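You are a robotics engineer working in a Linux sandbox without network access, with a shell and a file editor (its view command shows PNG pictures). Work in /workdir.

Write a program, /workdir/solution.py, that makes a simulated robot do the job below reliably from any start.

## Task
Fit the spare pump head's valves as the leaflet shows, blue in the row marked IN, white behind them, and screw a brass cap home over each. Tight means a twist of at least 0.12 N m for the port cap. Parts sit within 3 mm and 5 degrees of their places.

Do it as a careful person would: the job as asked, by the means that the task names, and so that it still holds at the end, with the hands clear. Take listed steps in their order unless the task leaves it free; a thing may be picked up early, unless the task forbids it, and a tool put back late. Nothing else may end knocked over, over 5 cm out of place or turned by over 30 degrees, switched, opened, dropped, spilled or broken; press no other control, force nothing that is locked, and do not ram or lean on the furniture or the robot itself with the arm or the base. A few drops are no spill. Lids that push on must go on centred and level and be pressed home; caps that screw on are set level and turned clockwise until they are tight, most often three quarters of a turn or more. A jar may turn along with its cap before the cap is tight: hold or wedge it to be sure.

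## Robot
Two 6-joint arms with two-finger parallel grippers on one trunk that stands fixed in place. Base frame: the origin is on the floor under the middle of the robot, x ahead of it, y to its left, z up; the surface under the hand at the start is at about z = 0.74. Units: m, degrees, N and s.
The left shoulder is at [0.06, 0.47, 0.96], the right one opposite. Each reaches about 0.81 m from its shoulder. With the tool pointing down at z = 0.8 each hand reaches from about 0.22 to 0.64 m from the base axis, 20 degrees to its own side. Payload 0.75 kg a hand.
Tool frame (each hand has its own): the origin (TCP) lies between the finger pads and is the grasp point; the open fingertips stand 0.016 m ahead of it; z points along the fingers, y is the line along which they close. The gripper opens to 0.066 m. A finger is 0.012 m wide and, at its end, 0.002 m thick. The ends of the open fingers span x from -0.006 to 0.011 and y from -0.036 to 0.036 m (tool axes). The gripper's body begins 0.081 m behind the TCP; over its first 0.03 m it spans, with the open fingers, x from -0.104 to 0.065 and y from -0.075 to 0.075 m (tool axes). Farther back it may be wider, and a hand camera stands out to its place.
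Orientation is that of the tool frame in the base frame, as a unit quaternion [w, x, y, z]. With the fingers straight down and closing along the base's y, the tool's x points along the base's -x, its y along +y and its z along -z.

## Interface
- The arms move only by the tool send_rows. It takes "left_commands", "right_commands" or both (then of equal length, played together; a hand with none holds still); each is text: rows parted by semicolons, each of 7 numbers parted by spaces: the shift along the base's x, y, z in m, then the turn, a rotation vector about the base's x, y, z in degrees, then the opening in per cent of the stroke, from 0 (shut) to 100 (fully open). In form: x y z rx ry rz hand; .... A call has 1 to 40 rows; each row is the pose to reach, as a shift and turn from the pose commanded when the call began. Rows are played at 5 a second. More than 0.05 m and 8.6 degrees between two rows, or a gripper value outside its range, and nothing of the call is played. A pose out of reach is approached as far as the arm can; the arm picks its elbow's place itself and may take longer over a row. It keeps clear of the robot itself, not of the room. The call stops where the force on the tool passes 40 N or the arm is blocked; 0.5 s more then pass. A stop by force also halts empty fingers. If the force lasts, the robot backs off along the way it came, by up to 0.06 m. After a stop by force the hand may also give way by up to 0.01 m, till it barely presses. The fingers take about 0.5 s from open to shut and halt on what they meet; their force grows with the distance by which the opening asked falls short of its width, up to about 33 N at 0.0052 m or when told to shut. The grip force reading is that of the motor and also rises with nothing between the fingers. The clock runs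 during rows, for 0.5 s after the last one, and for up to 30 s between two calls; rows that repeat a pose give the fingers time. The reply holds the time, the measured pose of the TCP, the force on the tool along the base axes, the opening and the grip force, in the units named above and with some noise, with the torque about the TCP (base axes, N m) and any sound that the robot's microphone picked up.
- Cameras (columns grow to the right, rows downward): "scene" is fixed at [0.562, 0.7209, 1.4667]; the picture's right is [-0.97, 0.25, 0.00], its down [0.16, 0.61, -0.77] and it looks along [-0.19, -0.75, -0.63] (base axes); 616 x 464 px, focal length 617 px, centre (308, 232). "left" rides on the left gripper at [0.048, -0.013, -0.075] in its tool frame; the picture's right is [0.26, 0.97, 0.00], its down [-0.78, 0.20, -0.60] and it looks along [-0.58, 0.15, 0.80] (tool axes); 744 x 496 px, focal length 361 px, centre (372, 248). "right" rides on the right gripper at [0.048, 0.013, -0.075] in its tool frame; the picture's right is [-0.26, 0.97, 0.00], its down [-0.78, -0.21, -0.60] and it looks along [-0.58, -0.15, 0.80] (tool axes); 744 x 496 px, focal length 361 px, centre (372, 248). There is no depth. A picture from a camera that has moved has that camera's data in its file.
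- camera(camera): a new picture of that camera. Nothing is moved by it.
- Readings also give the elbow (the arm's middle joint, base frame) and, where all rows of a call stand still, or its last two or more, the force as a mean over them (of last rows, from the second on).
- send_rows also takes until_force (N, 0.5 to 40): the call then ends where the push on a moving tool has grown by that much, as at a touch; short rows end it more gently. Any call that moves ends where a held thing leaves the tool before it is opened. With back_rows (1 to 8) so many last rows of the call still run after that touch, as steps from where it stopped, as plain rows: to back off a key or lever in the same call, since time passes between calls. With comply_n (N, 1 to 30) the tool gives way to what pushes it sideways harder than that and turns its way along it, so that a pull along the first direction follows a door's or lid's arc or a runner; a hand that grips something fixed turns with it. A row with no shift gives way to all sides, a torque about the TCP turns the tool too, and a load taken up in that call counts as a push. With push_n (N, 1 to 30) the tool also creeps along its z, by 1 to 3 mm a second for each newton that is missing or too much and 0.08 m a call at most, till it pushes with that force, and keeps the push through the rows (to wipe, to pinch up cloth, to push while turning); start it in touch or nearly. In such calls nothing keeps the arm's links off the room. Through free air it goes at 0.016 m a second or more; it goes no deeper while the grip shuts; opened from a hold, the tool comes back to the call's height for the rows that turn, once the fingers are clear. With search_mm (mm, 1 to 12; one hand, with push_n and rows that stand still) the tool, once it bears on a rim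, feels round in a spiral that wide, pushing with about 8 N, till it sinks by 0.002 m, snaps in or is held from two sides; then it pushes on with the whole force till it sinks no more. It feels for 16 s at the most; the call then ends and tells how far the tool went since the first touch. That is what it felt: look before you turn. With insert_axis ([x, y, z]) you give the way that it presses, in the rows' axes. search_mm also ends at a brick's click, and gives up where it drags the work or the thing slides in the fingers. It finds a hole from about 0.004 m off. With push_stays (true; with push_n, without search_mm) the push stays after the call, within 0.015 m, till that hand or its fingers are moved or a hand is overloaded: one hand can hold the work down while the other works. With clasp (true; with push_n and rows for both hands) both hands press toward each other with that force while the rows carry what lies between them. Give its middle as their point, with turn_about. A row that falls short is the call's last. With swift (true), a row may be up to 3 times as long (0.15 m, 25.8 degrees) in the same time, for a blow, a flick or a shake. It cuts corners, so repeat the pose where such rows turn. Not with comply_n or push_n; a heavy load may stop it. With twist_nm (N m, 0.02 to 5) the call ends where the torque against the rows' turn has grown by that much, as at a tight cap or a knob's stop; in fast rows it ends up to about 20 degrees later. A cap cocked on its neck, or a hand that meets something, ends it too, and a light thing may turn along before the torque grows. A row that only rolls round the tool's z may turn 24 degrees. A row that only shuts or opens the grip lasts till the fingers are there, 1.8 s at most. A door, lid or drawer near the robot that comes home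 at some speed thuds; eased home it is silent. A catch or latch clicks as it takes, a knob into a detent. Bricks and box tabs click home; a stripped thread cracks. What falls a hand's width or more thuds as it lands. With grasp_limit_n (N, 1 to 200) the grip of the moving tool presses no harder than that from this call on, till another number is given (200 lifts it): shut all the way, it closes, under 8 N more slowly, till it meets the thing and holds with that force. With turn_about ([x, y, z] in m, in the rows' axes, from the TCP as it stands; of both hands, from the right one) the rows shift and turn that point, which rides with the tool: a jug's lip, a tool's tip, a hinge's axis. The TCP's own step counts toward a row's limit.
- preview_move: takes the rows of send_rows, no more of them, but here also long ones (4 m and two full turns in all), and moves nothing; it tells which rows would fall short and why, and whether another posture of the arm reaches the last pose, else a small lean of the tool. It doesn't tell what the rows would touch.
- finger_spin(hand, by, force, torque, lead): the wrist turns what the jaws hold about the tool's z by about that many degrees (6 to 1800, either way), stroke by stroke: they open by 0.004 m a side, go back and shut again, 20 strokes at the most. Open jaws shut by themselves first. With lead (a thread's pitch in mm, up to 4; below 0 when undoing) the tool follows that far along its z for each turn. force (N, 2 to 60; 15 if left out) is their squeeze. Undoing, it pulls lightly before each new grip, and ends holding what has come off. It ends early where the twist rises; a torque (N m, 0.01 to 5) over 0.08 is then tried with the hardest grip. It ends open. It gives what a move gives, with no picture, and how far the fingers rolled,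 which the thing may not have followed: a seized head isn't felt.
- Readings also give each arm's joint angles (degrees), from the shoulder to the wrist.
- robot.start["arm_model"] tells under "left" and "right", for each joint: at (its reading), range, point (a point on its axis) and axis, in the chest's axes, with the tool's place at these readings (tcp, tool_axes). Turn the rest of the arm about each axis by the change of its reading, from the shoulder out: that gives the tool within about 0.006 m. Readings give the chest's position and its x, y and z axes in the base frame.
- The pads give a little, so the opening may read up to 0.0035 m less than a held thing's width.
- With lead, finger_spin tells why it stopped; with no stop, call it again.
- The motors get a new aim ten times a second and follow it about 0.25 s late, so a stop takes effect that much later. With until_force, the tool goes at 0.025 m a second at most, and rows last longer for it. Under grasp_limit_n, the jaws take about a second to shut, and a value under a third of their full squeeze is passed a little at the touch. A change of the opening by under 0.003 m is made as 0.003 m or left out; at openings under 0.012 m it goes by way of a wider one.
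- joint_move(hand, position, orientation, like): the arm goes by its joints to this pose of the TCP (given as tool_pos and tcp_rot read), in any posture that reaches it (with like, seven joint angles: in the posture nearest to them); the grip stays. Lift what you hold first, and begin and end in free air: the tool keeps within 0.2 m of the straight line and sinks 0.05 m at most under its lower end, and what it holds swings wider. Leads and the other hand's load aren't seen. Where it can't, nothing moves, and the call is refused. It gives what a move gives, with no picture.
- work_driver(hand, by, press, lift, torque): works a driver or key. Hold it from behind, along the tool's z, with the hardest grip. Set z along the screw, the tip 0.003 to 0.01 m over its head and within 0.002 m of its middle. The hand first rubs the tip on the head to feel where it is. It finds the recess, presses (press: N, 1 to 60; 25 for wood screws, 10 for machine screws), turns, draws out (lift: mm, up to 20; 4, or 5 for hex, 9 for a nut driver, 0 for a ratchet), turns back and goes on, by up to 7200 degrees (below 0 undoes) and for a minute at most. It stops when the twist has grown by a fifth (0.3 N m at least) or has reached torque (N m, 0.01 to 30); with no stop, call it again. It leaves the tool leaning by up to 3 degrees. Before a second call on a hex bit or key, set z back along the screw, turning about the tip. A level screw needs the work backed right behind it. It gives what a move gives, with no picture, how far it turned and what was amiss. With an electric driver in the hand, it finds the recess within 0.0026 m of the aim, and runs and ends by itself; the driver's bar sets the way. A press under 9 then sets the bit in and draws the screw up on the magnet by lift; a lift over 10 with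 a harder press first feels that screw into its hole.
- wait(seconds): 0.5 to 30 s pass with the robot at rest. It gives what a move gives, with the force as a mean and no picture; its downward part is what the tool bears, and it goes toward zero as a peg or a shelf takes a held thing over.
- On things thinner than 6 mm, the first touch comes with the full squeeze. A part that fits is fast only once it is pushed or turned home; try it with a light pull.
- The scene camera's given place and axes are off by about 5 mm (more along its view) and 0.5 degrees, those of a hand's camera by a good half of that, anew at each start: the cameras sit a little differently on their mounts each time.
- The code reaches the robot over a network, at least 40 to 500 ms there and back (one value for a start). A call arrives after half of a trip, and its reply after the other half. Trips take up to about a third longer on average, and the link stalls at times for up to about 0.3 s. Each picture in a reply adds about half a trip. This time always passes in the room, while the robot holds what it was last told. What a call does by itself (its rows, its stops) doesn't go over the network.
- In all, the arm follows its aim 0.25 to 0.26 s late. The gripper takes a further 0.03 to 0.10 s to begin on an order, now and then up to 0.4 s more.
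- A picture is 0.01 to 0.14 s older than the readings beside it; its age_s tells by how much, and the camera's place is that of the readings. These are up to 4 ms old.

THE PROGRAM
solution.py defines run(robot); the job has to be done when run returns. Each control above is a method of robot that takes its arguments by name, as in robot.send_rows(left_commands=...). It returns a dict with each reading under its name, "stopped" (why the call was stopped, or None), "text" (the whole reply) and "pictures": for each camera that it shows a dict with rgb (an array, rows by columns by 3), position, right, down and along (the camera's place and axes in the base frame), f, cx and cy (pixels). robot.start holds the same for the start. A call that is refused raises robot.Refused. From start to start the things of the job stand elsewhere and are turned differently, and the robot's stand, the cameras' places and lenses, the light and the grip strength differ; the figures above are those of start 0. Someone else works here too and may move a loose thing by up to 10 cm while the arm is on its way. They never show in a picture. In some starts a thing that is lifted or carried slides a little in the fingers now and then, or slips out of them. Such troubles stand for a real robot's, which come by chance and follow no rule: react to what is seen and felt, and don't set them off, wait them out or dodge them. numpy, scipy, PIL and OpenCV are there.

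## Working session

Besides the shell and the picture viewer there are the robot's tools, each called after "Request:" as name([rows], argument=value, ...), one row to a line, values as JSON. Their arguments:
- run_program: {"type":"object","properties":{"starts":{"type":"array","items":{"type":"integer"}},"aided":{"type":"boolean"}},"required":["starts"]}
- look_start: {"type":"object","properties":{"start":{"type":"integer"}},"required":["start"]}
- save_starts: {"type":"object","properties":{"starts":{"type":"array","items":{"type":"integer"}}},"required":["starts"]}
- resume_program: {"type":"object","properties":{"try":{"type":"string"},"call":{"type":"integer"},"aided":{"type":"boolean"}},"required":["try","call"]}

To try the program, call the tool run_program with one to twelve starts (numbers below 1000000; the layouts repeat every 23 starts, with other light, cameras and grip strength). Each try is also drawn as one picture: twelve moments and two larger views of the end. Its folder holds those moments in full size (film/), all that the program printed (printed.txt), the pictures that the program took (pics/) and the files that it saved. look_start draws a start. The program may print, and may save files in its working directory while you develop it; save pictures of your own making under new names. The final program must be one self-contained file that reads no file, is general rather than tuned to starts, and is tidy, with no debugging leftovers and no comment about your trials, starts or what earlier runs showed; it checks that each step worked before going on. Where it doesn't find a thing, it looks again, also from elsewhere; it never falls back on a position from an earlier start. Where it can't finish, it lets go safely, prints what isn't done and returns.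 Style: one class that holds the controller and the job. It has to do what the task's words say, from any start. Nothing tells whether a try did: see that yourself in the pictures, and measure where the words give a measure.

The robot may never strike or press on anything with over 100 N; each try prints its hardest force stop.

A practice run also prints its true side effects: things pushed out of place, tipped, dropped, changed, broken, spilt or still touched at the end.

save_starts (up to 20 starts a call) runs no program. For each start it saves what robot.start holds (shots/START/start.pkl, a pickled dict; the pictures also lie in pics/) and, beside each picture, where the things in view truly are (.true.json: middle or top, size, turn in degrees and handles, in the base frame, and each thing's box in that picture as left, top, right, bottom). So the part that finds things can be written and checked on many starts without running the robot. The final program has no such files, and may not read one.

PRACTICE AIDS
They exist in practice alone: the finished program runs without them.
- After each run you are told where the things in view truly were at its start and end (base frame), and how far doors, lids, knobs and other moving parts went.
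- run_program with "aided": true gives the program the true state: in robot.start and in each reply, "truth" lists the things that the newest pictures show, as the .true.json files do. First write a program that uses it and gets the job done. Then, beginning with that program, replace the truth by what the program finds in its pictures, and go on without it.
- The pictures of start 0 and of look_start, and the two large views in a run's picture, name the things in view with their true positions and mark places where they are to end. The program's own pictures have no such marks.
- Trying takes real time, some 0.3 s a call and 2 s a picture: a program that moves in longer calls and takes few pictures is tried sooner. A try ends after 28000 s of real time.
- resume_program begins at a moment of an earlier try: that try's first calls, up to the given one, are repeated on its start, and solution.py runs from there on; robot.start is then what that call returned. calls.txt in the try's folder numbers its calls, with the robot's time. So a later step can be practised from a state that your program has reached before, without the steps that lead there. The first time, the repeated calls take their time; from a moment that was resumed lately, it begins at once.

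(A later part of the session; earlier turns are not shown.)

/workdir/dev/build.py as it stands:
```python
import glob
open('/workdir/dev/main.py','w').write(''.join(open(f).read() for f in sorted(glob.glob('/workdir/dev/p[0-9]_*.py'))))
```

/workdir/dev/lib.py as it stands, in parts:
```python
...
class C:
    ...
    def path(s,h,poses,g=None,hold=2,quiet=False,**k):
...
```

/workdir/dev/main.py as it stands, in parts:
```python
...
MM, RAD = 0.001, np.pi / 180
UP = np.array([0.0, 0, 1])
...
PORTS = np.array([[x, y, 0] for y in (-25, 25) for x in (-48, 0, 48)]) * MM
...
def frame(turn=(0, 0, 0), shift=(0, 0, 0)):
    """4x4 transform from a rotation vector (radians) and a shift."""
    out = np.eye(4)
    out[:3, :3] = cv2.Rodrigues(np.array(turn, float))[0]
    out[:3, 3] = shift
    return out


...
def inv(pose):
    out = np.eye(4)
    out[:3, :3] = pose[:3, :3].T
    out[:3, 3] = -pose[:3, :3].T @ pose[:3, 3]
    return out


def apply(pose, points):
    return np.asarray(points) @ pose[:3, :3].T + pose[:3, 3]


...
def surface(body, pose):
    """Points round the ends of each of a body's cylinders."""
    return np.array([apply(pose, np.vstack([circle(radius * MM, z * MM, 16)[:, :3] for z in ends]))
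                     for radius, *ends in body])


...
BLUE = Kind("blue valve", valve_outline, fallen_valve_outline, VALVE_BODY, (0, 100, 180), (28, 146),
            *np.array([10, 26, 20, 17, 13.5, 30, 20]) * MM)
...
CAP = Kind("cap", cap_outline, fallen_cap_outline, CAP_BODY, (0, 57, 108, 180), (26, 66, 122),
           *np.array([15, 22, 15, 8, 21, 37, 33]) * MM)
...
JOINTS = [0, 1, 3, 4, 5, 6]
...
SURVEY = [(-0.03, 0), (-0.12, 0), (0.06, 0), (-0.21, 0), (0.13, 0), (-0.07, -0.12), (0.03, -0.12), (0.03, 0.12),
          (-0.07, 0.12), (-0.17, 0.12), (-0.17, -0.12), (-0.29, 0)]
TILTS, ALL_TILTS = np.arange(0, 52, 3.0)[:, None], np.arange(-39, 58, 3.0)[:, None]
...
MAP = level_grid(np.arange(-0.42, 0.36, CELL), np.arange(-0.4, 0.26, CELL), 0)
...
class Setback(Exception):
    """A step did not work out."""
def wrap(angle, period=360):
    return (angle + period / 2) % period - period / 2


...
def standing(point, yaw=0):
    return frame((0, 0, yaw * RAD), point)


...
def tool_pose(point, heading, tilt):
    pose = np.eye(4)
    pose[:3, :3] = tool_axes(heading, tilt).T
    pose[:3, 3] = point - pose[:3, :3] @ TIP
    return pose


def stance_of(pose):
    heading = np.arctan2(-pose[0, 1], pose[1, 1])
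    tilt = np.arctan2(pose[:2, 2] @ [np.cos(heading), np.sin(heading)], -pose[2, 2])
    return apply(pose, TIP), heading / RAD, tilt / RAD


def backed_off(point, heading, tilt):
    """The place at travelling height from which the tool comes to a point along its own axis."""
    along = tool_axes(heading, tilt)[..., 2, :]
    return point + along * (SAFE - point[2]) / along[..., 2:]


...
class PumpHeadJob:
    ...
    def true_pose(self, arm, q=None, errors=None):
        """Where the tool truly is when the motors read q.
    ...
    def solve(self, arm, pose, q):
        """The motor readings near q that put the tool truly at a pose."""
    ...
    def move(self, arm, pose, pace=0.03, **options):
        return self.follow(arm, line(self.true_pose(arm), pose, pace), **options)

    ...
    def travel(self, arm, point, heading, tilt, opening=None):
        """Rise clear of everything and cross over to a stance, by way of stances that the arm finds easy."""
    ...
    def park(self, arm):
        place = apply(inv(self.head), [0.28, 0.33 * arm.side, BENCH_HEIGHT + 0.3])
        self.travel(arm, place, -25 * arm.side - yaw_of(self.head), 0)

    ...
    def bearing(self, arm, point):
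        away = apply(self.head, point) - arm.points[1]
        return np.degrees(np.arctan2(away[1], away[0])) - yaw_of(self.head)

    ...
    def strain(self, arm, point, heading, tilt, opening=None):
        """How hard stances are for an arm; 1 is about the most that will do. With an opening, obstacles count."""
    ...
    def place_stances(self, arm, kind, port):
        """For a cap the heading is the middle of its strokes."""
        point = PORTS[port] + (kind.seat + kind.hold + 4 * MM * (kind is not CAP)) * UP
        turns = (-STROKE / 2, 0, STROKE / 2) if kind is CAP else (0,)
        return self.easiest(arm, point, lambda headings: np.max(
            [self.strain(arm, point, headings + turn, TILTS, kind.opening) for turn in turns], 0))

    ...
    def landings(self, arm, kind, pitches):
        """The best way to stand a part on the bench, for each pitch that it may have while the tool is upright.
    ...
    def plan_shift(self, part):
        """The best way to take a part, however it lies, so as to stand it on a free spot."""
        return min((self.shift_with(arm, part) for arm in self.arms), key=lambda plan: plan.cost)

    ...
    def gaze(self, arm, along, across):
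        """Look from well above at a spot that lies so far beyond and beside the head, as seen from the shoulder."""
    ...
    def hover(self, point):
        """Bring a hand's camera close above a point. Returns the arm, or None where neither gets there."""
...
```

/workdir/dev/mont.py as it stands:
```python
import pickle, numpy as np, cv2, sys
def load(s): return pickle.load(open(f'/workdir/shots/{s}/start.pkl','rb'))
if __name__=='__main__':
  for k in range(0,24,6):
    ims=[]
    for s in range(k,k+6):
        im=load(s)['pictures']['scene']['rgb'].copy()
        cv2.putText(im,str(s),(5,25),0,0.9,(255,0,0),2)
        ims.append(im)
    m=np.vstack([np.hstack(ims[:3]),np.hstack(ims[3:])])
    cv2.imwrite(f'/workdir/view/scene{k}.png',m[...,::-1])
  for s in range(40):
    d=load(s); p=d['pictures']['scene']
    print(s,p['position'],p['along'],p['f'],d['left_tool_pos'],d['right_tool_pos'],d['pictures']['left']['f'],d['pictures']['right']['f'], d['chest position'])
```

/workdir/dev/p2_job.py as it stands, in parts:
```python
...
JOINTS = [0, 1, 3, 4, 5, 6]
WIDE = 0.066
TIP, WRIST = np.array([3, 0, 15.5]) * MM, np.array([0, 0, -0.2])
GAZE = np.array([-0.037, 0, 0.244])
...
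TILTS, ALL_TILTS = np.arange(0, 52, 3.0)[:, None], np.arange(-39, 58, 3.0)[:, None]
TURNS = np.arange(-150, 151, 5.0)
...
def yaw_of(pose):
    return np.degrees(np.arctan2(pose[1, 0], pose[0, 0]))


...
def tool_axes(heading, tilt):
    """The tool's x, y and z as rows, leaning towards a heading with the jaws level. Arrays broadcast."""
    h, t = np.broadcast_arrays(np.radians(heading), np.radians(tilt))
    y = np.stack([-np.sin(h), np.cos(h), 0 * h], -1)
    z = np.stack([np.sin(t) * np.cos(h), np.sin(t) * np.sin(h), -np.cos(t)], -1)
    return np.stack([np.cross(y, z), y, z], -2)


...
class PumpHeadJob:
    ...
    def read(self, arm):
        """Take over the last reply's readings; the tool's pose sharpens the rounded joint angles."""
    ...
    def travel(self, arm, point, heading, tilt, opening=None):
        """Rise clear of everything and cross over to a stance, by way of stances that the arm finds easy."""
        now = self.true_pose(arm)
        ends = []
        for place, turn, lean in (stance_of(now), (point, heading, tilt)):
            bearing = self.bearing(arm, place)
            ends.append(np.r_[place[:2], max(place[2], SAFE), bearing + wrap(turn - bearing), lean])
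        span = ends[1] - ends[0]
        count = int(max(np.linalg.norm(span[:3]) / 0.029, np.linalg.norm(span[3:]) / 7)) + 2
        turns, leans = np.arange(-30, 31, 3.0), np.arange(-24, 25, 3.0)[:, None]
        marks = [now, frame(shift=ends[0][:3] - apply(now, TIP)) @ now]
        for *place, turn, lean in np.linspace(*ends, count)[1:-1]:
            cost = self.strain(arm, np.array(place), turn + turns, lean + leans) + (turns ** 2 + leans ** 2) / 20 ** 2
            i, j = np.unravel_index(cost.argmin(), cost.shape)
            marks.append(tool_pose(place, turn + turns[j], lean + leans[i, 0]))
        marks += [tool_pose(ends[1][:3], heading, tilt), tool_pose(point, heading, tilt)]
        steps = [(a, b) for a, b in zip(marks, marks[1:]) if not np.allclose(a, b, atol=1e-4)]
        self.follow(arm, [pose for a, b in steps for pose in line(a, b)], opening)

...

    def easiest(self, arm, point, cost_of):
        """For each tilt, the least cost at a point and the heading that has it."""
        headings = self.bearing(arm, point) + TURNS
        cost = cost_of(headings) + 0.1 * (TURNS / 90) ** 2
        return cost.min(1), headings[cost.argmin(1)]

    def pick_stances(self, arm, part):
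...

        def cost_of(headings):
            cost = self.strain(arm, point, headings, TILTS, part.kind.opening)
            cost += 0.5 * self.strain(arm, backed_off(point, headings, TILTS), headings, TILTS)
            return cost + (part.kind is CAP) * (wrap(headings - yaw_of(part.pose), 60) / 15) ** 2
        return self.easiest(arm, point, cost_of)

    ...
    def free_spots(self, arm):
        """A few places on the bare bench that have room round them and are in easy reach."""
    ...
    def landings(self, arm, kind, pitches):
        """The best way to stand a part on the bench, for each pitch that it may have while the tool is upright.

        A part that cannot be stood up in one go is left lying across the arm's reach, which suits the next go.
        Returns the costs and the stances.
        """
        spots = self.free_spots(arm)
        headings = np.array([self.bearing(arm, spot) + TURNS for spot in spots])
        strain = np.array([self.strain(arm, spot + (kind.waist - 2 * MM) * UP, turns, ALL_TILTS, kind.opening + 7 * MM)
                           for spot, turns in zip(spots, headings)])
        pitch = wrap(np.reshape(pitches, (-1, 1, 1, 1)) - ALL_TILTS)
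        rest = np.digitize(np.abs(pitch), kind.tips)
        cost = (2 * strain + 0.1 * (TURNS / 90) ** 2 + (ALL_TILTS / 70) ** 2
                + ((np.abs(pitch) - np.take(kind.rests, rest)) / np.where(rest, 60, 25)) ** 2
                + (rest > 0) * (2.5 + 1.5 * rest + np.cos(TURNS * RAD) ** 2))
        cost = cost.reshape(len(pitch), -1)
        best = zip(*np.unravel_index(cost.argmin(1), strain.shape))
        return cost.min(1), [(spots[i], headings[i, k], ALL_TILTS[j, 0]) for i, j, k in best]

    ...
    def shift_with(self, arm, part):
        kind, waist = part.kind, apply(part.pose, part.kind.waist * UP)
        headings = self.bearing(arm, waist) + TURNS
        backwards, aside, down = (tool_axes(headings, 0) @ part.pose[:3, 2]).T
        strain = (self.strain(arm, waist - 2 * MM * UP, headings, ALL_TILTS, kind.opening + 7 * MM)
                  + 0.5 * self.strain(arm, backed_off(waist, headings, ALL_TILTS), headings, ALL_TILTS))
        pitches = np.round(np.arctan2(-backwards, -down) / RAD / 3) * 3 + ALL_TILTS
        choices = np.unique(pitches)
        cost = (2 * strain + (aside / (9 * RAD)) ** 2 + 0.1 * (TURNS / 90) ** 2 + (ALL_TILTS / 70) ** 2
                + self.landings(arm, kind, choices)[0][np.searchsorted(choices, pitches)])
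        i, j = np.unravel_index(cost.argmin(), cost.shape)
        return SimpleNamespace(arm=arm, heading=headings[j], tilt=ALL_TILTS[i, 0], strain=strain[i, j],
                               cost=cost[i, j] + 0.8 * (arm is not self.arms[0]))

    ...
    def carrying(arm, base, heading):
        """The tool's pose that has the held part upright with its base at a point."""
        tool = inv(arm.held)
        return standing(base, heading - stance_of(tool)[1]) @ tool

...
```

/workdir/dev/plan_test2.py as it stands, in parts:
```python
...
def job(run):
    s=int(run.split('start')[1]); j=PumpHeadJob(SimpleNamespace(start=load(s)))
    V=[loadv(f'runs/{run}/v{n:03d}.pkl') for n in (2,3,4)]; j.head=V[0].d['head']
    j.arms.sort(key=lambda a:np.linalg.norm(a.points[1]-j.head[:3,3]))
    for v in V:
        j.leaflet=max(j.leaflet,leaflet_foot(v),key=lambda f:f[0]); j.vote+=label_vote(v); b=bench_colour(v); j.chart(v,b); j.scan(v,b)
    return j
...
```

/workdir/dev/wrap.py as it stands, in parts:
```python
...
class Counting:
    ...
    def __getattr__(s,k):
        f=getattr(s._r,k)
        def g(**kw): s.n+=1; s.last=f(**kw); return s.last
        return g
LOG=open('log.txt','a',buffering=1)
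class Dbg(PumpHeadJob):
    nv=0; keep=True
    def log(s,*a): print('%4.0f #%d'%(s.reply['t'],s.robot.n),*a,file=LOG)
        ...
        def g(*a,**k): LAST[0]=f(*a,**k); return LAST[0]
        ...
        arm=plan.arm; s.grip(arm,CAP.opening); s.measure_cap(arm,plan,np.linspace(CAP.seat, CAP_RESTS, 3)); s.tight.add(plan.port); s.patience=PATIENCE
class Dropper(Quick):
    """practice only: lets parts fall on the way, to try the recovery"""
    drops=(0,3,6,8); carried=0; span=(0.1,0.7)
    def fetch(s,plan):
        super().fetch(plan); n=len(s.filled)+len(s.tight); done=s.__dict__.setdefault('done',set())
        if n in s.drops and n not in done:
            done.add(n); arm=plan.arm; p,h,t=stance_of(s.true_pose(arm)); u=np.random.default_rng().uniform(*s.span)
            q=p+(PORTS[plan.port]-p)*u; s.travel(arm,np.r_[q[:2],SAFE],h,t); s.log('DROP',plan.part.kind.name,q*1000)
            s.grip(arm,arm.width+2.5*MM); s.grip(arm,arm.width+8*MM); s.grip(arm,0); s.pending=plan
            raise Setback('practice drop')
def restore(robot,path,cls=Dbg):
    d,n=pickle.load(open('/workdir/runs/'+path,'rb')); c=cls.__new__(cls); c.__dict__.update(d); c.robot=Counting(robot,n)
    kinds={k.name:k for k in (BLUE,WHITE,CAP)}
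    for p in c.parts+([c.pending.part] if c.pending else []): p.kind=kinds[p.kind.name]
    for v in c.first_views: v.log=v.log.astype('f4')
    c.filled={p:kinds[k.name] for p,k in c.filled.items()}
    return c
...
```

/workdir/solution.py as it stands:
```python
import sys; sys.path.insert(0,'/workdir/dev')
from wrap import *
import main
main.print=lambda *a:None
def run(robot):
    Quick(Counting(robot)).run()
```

```bash
cd /workdir && cat > dev/travel_test.py <<'E'
"""offline: random sequences of travels, kinematics only"""
import sys; sys.path.insert(0,'/workdir/dev')
from plan_test2 import *
import collections
class Dry(PumpHeadJob):
    def follow(s,arm,poses,opening=None,touching=False,**o):
        q=arm.q; s.path=[]
        for k,pose in enumerate(poses):
            try: q=s.solve(arm,pose,q)
            except Setback: s.bad=(k,len(poses),pose,q); raise
            s.path.append(q)
            d=np.degrees(q); out=(d<arm.lo)|(d>arm.hi)
            if out.any(): s.bad=(k,len(poses),pose,q); raise Setback('limit %s'%np.flatnonzero(out))
        arm.q=q
    def observe(s,arm): return None
    def use(s,arm):
        if s.busy is not None and s.busy is not arm: s.park(s.busy)
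        s.busy=arm
import main; main.bench_colour=lambda v:None
def dry(run):
    j=job(run); j.__class__=Dry
    for a in j.arms:
        r=np.array(j.robot.start['arm_model'][a.name]['range'],float)[JOINTS]; a.lo,a.hi=r.T; j.park(a); a.q0=a.q
    return j
def st(j,arm,pose):
    p,h,t=stance_of(pose); return '%s h%.0f t%.0f s%.1f'%((p*1000).round(),wrap(h-j.bearing(arm,p)),t,j.strain(arm,p,np.array([h]),np.array([t]))[0])
if __name__=='__main__':
  rng=np.random.default_rng(int(sys.argv[1])); N=collections.Counter(); F=collections.Counter(); shown=0
  for run in ['026_start46','026_start44','026_start45','026_start50','019_start19','022_start41']:
    j=dry(run); last='park'
    for n in range(int(sys.argv[2])):
        what=rng.choice(['gaze','hover','shift','port'],p=[.35,.35,.15,.15]); before={a.name:j.true_pose(a) for a in j.arms}
        try:
            if what=='gaze':
                j.use(j.arms[0]); k=rng.integers(12); j.gaze(j.arms[0],*np.add(SURVEY[k],0.03*rng.integers(-1,2)*(k>2)))
            elif what=='hover':
                c=MAP[j.ground]; j.hover(c[rng.integers(len(c))]+14*MM*UP)
            elif what=='port':
                j.use(j.arms[0]); i=rng.integers(6); c,h=j.place_stances(j.arms[0],CAP,i); k=(c+.2*((TILTS[:,0]-18)/15)**2).argmin(); j.travel(j.arms[0],PORTS[i]+.06*UP,h[k]+30,TILTS[k,0])
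            else:
                c=MAP[j.bare&(np.hypot(MAP[...,0],MAP[...,1])<.25)]; at=c[rng.integers(len(c))]; k=(CAP,BLUE)[rng.integers(2)]; lean=rng.choice(k.rests[1:])
                pose=standing(at,rng.uniform(-180,180))@frame((0,lean*RAD,0))@frame(shift=-k.height/2*UP); pose[2,3]-=surface(k.body,pose)[...,2].min()
                part=SimpleNamespace(kind=k,pose=pose,ready=False); p=j.plan_shift(part)
                if p.strain>9: continue
                j.use(p.arm); w=apply(pose,k.waist*UP); j.travel(p.arm,backed_off(w,p.heading,p.tilt),p.heading,p.tilt); j.move(p.arm,tool_pose(w-2*MM*UP,p.heading,p.tilt))
                held=inv(tool_pose(0*UP,p.heading,p.tilt))@pose; axis=(tool_pose(0*UP,0,0)@held)[:3,2]
                _,((spot,h,t),)=j.landings(p.arm,k,[np.arctan2(axis[0],axis[2])/RAD]); what='land'; before={a.name:j.true_pose(a) for a in j.arms}
                j.travel(p.arm,spot+.025*UP,h,t); j.move(p.arm,tool_pose(spot+.01*UP,h,t)); j.move(p.arm,tool_pose(backed_off(spot,h,t),h,t))
            N[what]+=1
        except Setback as e:
            F[last+'>'+what]+=1; k,n,pose,q=j.bad; a=j.busy; shown+=1
            if shown<int(sys.argv[3]): print(run[4:],last,what,a.name[0],str(e)[:9],'from',st(j,a,before[a.name]),'%d/%d'%(k,n),'at',st(j,a,pose),np.degrees(q).round())
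            a.q=a.q0; what='park'
        last=what
  print(dict(N),dict(F))
E
time python3 dev/travel_test.py 1 120 22 2>&1 | sed 's/\.0//g; s/np.str_//g' | cut -c1-200
```

```text
Traceback (most recent call last):
  File "/workdir/dev/travel_test.py", line 30, in <module>
    j=dry(run); last='park'
  File "/workdir/dev/travel_test.py", line 21, in dry
    j=job(run); j.__class__=Dry
  File "/workdir/dev/plan_test2.py", line 6, in job
    s=int(run.split('start')[1]); j=PumpHeadJob(SimpleNamespace(start=load(s)))
                                                                      ~~~~^^^
  File "/workdir/dev/mont.py", line 2, in load
    def load(s): return pickle.load(open(f'/workdir/shots/{s}/start.pkl','rb'))
                                    ~~~~^^^^^^^^^^^^^^^^^^^^^^^^^^^^^^^^^^^^^^
FileNotFoundError: [Errno 2] No such file or directory: '/workdir/shots/46/start.pkl'
real	0m1.416s
user	0m1.120s
sys	0m0.271s
```

```bash
cd /workdir && sed -i "s/s=int(run.split('start')\[1\]);/s=int(run.split('start')[1])%23;/" dev/plan_test2.py && time python3 dev/travel_test.py 1 120 22 2>&1 | sed 's/\.0//g; s/np.str_//g' | cut -c1-200
```

```text
start46 gaze land l limit [1] from [-18 -175 13] h-100 t54 s0 3/4 at [-65 -124 85] h-49 t-39 s21.5 [49 75 13 -27 121 -47]
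start45 land shift l limit [1] from [-246 -223 85] h-91 t30 s0 4/5 at [-96 131 6] h-20 t51 s4.7 [27 72 41 47 27 -60]
start45 hover land r a pose is from [16 134 7] h-20 t48 s3.1 20/42 at [94 25 85] h48 t9 s11.2 [47 66 23 9 82 -46]
start19 port land l a pose is from [74 -110 11] h25 t3 s0 3/4 at [-158 -175 85] h44 t-39 s22.3 [11 66 36 23 111 38]
start19 gaze land l a pose is from [198 -27 13] h-60 t45 s0 3/4 at [-158 -175 85] h44 t-39 s22.3 [11 66 36 23 111 38]
{('hover'): 249, ('gaze'): 242, 'land': 93, ('port'): 119} {'gaze>land': 2, 'land>shift': 1, 'hover>land': 1, 'port>land': 1}
real	4m6.890s
user	4m2.854s
sys	0m1.556s
```

```bash
cd /workdir && python3 - <<'E'
p='dev/p2_job.py'; s=open(p).read()
def rep(a,b):
    global s
    assert s.count(a)==1,(s.count(a),a)
    s=s.replace(a,b)
rep('''        strain = np.array([self.strain(arm, spot + (kind.waist - 2 * MM) * UP, turns, ALL_TILTS, kind.opening + 7 * MM)
                           for spot, turns in zip(spots, headings)])
''','''        strain = np.array([self.reach_in(arm, spot + (kind.waist - 2 * MM) * UP, turns, ALL_TILTS, kind.opening + SLACK)
                           for spot, turns in zip(spots, headings)])
''')
rep('''        strain = (self.strain(arm, waist - 2 * MM * UP, headings, ALL_TILTS, kind.opening + 7 * MM)
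                  + 0.5 * self.strain(arm, backed_off(waist, headings, ALL_TILTS), headings, ALL_TILTS))
''','''        strain = self.reach_in(arm, waist - 2 * MM * UP, headings, ALL_TILTS, kind.opening + SLACK)
''')
rep('''        def cost_of(headings):
            cost = self.strain(arm, point, headings, TILTS, part.kind.opening)
            cost += 0.5 * self.strain(arm, backed_off(point, headings, TILTS), headings, TILTS)
            return cost + (part.kind is CAP) * (wrap(headings - yaw_of(part.pose), 60) / 15) ** 2
''','''        def cost_of(headings):
            off_flats = (part.kind is CAP) * wrap(headings - yaw_of(part.pose), 60)
            return self.reach_in(arm, point, headings, TILTS, part.kind.opening) + (off_flats / 15) ** 2
''')
rep('''    def easiest(self, arm, point, cost_of):
''','''    def reach_in(self, arm, point, heading, tilt, opening):
        """The strain of coming down to a point along the tool's axis."""
        above = self.strain(arm, backed_off(point, heading, tilt), heading, tilt)
        return self.strain(arm, point, heading, tilt, opening) + 0.5 * above

    def easiest(self, arm, point, cost_of):
''')
s=s.replace('kind.opening + 7 * MM','kind.opening + SLACK')
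rep('''WIDE = 0.066
''','''WIDE, SLACK = 66 * MM, 7 * MM
''')
rep("turns, leans = np.arange(-30, 31, 3.0), np.arange(-24, 25, 3.0)[:, None]","turns, leans = np.arange(-60, 61, 3.0), np.arange(-42, 43, 3.0)[:, None]")
open(p,'w').write(s)
p='dev/wrap.py'; s=open(p).read()
i=s.index('class Dropper'); j=s.index('def restore')
s=s[:i]+'''class Dropper(Quick):
    """practice only: lets parts fall on the way, to try the recovery"""
    drops=(0,2,4,6,8,12)
    def raise_over(s,arm,base,heading):
        n=len(s.filled)+len(s.tight); n=len(s.filled) if len(s.filled)<6 else 6+2*len(s.tight); done=s.__dict__.setdefault('done',set())
        if n in s.drops and n not in done:
            done.add(n); pc=100*(arm.width+7*MM)/WIDE
            def hook(text):
                rows=[r.split() for r in text.split(';')]; k=np.random.default_rng().integers(2,max(3,len(rows)-2))
                for r in rows[k:]: r[6]='%.1f'%pc
                s.log('DROP',arm.load.kind.name,k,len(rows)); return ';'.join(' '.join(r) for r in rows)
            s.robot.hook=hook; s.travel(arm,*stance_of(s.carrying(arm,base+25*MM*UP,heading))); raise Setback('practice drop')
        super().raise_over(arm,base,heading)
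'''+s[j:]
rep("        def g(**kw): s.n+=1; s.last=f(**kw); return s.last\n","""        def g(**kw):
            if k=='send_rows' and (h:=s.__dict__.pop('hook',None)): kw={a:h(b) if a.endswith('commands') else b for a,b in kw.items()}
            s.n+=1; s.last=f(**kw); return s.last
""")
open(p,'w').write(s)
E
python3 dev/build.py; awk 'length>120{print FILENAME": "FNR}' dev/main.py; sed -i 's/Quick(/Dropper(/' solution.py; python3 -c "import solution"; rm -f log.txt
(python3 dev/travel_test.py 1 100 12 2>&1 | sed 's/\.0//g; s/np.str_//g' | cut -c1-200) & (python3 dev/travel_test.py 2 100 12 2>&1 | sed 's/\.0//g; s/np.str_//g' | cut -c1-200); wait
```

```text
start45 port shift l limit [1] from [-0 -25 60] h25 t18 s0 4/5 at [-21 149 11] h-20 t57 s5.2 [33 72 43 64 24 -77]
start45 gaze shift l limit [1] from [97 -172 228] h-0 t0 s0 4/5 at [-132 134 7] h15 t57 s5.6 [35 72 44 -63 18 73]
{('gaze'): 212, 'land': 72, ('hover'): 222, ('port'): 88} {'port>shift': 1, 'gaze>shift': 1}
start45 land shift l limit [1] from [-246 -223 85] h-91 t30 s0 4/5 at [-96 131 6] h-20 t51 s4.7 [27 72 41 47 27 -60]
start45 hover land r a pose is from [16 134 7] h-20 t48 s3.1 17/36 at [85 39 83] h-78 t12 s25.8 [53 67 22 -15 81 79]
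start19 land shift l limit [1] from [-253 -238 85] h-90 t27 s0 4/5 at [-162 83 6] h-15 t54 s5 [23 72 43 50 20 -60]
{('hover'): 199, ('gaze'): 204, 'land': 88, ('port'): 101} {'land>shift': 2, 'hover>land': 1}
```

```bash
cd /workdir && sed -i 's/turns, leans = np.arange(-60, 61, 3.0), np.arange(-42, 43, 3.0)\[:, None\]/turns, leans = np.arange(-60, 61, 3.0), np.arange(-72, 73, 3.0)[:, None]/' dev/p2_job.py && python3 dev/build.py && cat > dev/tt2.py <<'E'
import sys; sys.path.insert(0,'/workdir/dev')
from travel_test import *
j=dry('026_start45'); a=j.arms[1]; j.use(a); p=np.array([16,134,7])*MM; h=j.bearing(a,p)-20
j.travel(a,backed_off(p,h,48),h,48); j.move(a,tool_pose(p,h,48)); q0=a.q
for spot in j.free_spots(a):
  for t in (-39,-20,0):
    cost=j.reach_in(a,spot+6*MM*UP,j.bearing(a,spot)+TURNS,np.array([[t]]),0.04)[0]
    for k in np.argsort(cost)[[0,5]]:
        if cost[k]>4: continue
        a.q=q0; t0=time.time()
        try: j.travel(a,spot+.025*UP,j.bearing(a,spot)+TURNS[k],t); r='ok %d steps maxdq %.0f'%(len(j.path),np.degrees(np.abs(np.diff(j.path,axis=0)).max()))
        except Setback as e: r='FAIL '+str(e)[:9]+st(j,a,j.bad[2])
        print((spot[:2]*1000).round(),t,TURNS[k],'%.1f'%cost[k],r,'%.2fs'%(time.time()-t0))
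E
python3 dev/tt2.py | head -24
```

```text
[180.0 -82.0] -39 -115.0 2.1 ok 29 steps maxdq 9 0.30s
[180.0 -82.0] -39 -140.0 2.1 ok 33 steps maxdq 10 0.35s
[180.0 -82.0] -20 -90.0 0.7 ok 21 steps maxdq 9 0.22s
[180.0 -82.0] -20 145.0 1.7 ok 42 steps maxdq 14 0.52s
[180.0 -82.0] 0 150.0 0.0 ok 42 steps maxdq 15 0.50s
[180.0 -82.0] 0 -45.0 0.0 ok 16 steps maxdq 6 0.16s
[129.0 -25.0] -39 110.0 0.8 ok 41 steps maxdq 16 0.44s
[129.0 -25.0] -39 -135.0 2.1 FAIL a pose is[82.0 44.0 83.0] h-76 t11 s28.5 0.35s
[129.0 -25.0] -20 -130.0 0.0 FAIL a pose is[94.0 27.0 83.0] h-88 t6 s25.2 0.29s
[129.0 -25.0] -20 -120.0 0.2 ok 31 steps maxdq 7 0.31s
```

```bash
cd /workdir && python3 - <<'E'
p='dev/p2_job.py'; s=open(p).read()
def rep(a,b):
    global s
    assert s.count(a)==1,(s.count(a),a)
    s=s.replace(a,b)
rep('''        turns, leans = np.arange(-60, 61, 3.0), np.arange(-72, 73, 3.0)[:, None]
''','''        pulls, leans, turns = np.ix_(np.arange(0, 0.16, 0.025), np.arange(-24, 25, 3.0), np.arange(-30, 31, 3.0))
        detour = (pulls / 0.04) ** 2 + (turns ** 2 + leans ** 2) / 20 ** 2
''')
rep('''            cost = self.strain(arm, np.array(place), turn + turns, lean + leans) + (turns ** 2 + leans ** 2) / 20 ** 2
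            i, j = np.unravel_index(cost.argmin(), cost.shape)
            marks.append(tool_pose(place, turn + turns[j], lean + leans[i, 0]))
''','''            places = place + pulls[..., None] * tool_axes(self.bearing(arm, place), 0)[0]
            cost = self.strain(arm, places, turn + turns, lean + leans) + detour
            i, j, k = np.unravel_index(cost.argmin(), cost.shape)
            marks.append(tool_pose(places[i, 0, 0], turn + turns[0, 0, k], lean + leans[0, j, 0]))
''')
open(p,'w').write(s)
E
python3 dev/build.py; python3 -c "
import sys; sys.path.insert(0,'dev')
from main import *; print(tool_axes(0,0))"; python3 dev/tt2.py | head -24
(python3 dev/travel_test.py 3 100 12 2>&1 | sed 's/\.0//g; s/np.str_//g' | cut -c1-200) & (python3 dev/travel_test.py 2 100 12 2>&1 | sed 's/\.0//g; s/np.str_//g' | cut -c1-200); wait
```

```text
[[-1.  0. -0.]
 [-0.  1.  0.]
 [ 0.  0. -1.]]
[180.0 -82.0] -39 -115.0 2.1 ok 28 steps maxdq 9 0.33s
[180.0 -82.0] -39 -140.0 2.1 ok 32 steps maxdq 10 0.34s
[180.0 -82.0] -20 -90.0 0.7 ok 22 steps maxdq 9 0.17s
[180.0 -82.0] -20 145.0 1.7 ok 40 steps maxdq 14 0.39s
[180.0 -82.0] 0 150.0 0.0 ok 42 steps maxdq 15 0.55s
[180.0 -82.0] 0 -45.0 0.0 ok 16 steps maxdq 6 0.21s
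[129.0 -25.0] -39 110.0 0.8 ok 41 steps maxdq 16 0.50s
[129.0 -25.0] -39 -135.0 2.1 ok 34 steps maxdq 10 0.38s
[129.0 -25.0] -20 -130.0 0.0 ok 32 steps maxdq 7 0.24s
[129.0 -25.0] -20 -120.0 0.2 ok 30 steps maxdq 7 0.22s
start45 port shift l limit [1] from [-0 -25 60] h25 t18 s0 4/5 at [-21 149 11] h-20 t57 s5.2 [33 72 43 64 24 -77]
start45 gaze shift l limit [1] from [97 -172 228] h-0 t0 s0 4/5 at [-132 134 7] h15 t57 s5.6 [35 72 44 -63 18 73]
{('gaze'): 212, 'land': 72, ('hover'): 222, ('port'): 88} {'port>shift': 1, 'gaze>shift': 1}
start46 hover shift l limit [1] from [22 29 85] h0 t27 s0 4/5 at [-120 101 12] h-20 t57 s5.4 [30 70 46 68 24 -81]
start44 gaze shift l limit [1] from [48 -277 228] h-0 t0 s0 3/4 at [-106 19 11] h45 t39 s4.1 [41 71 35 -38 55 71]
{('gaze'): 212, ('hover'): 213, 'land': 80, ('port'): 89} {'hover>shift': 1, 'gaze>shift': 1}
```

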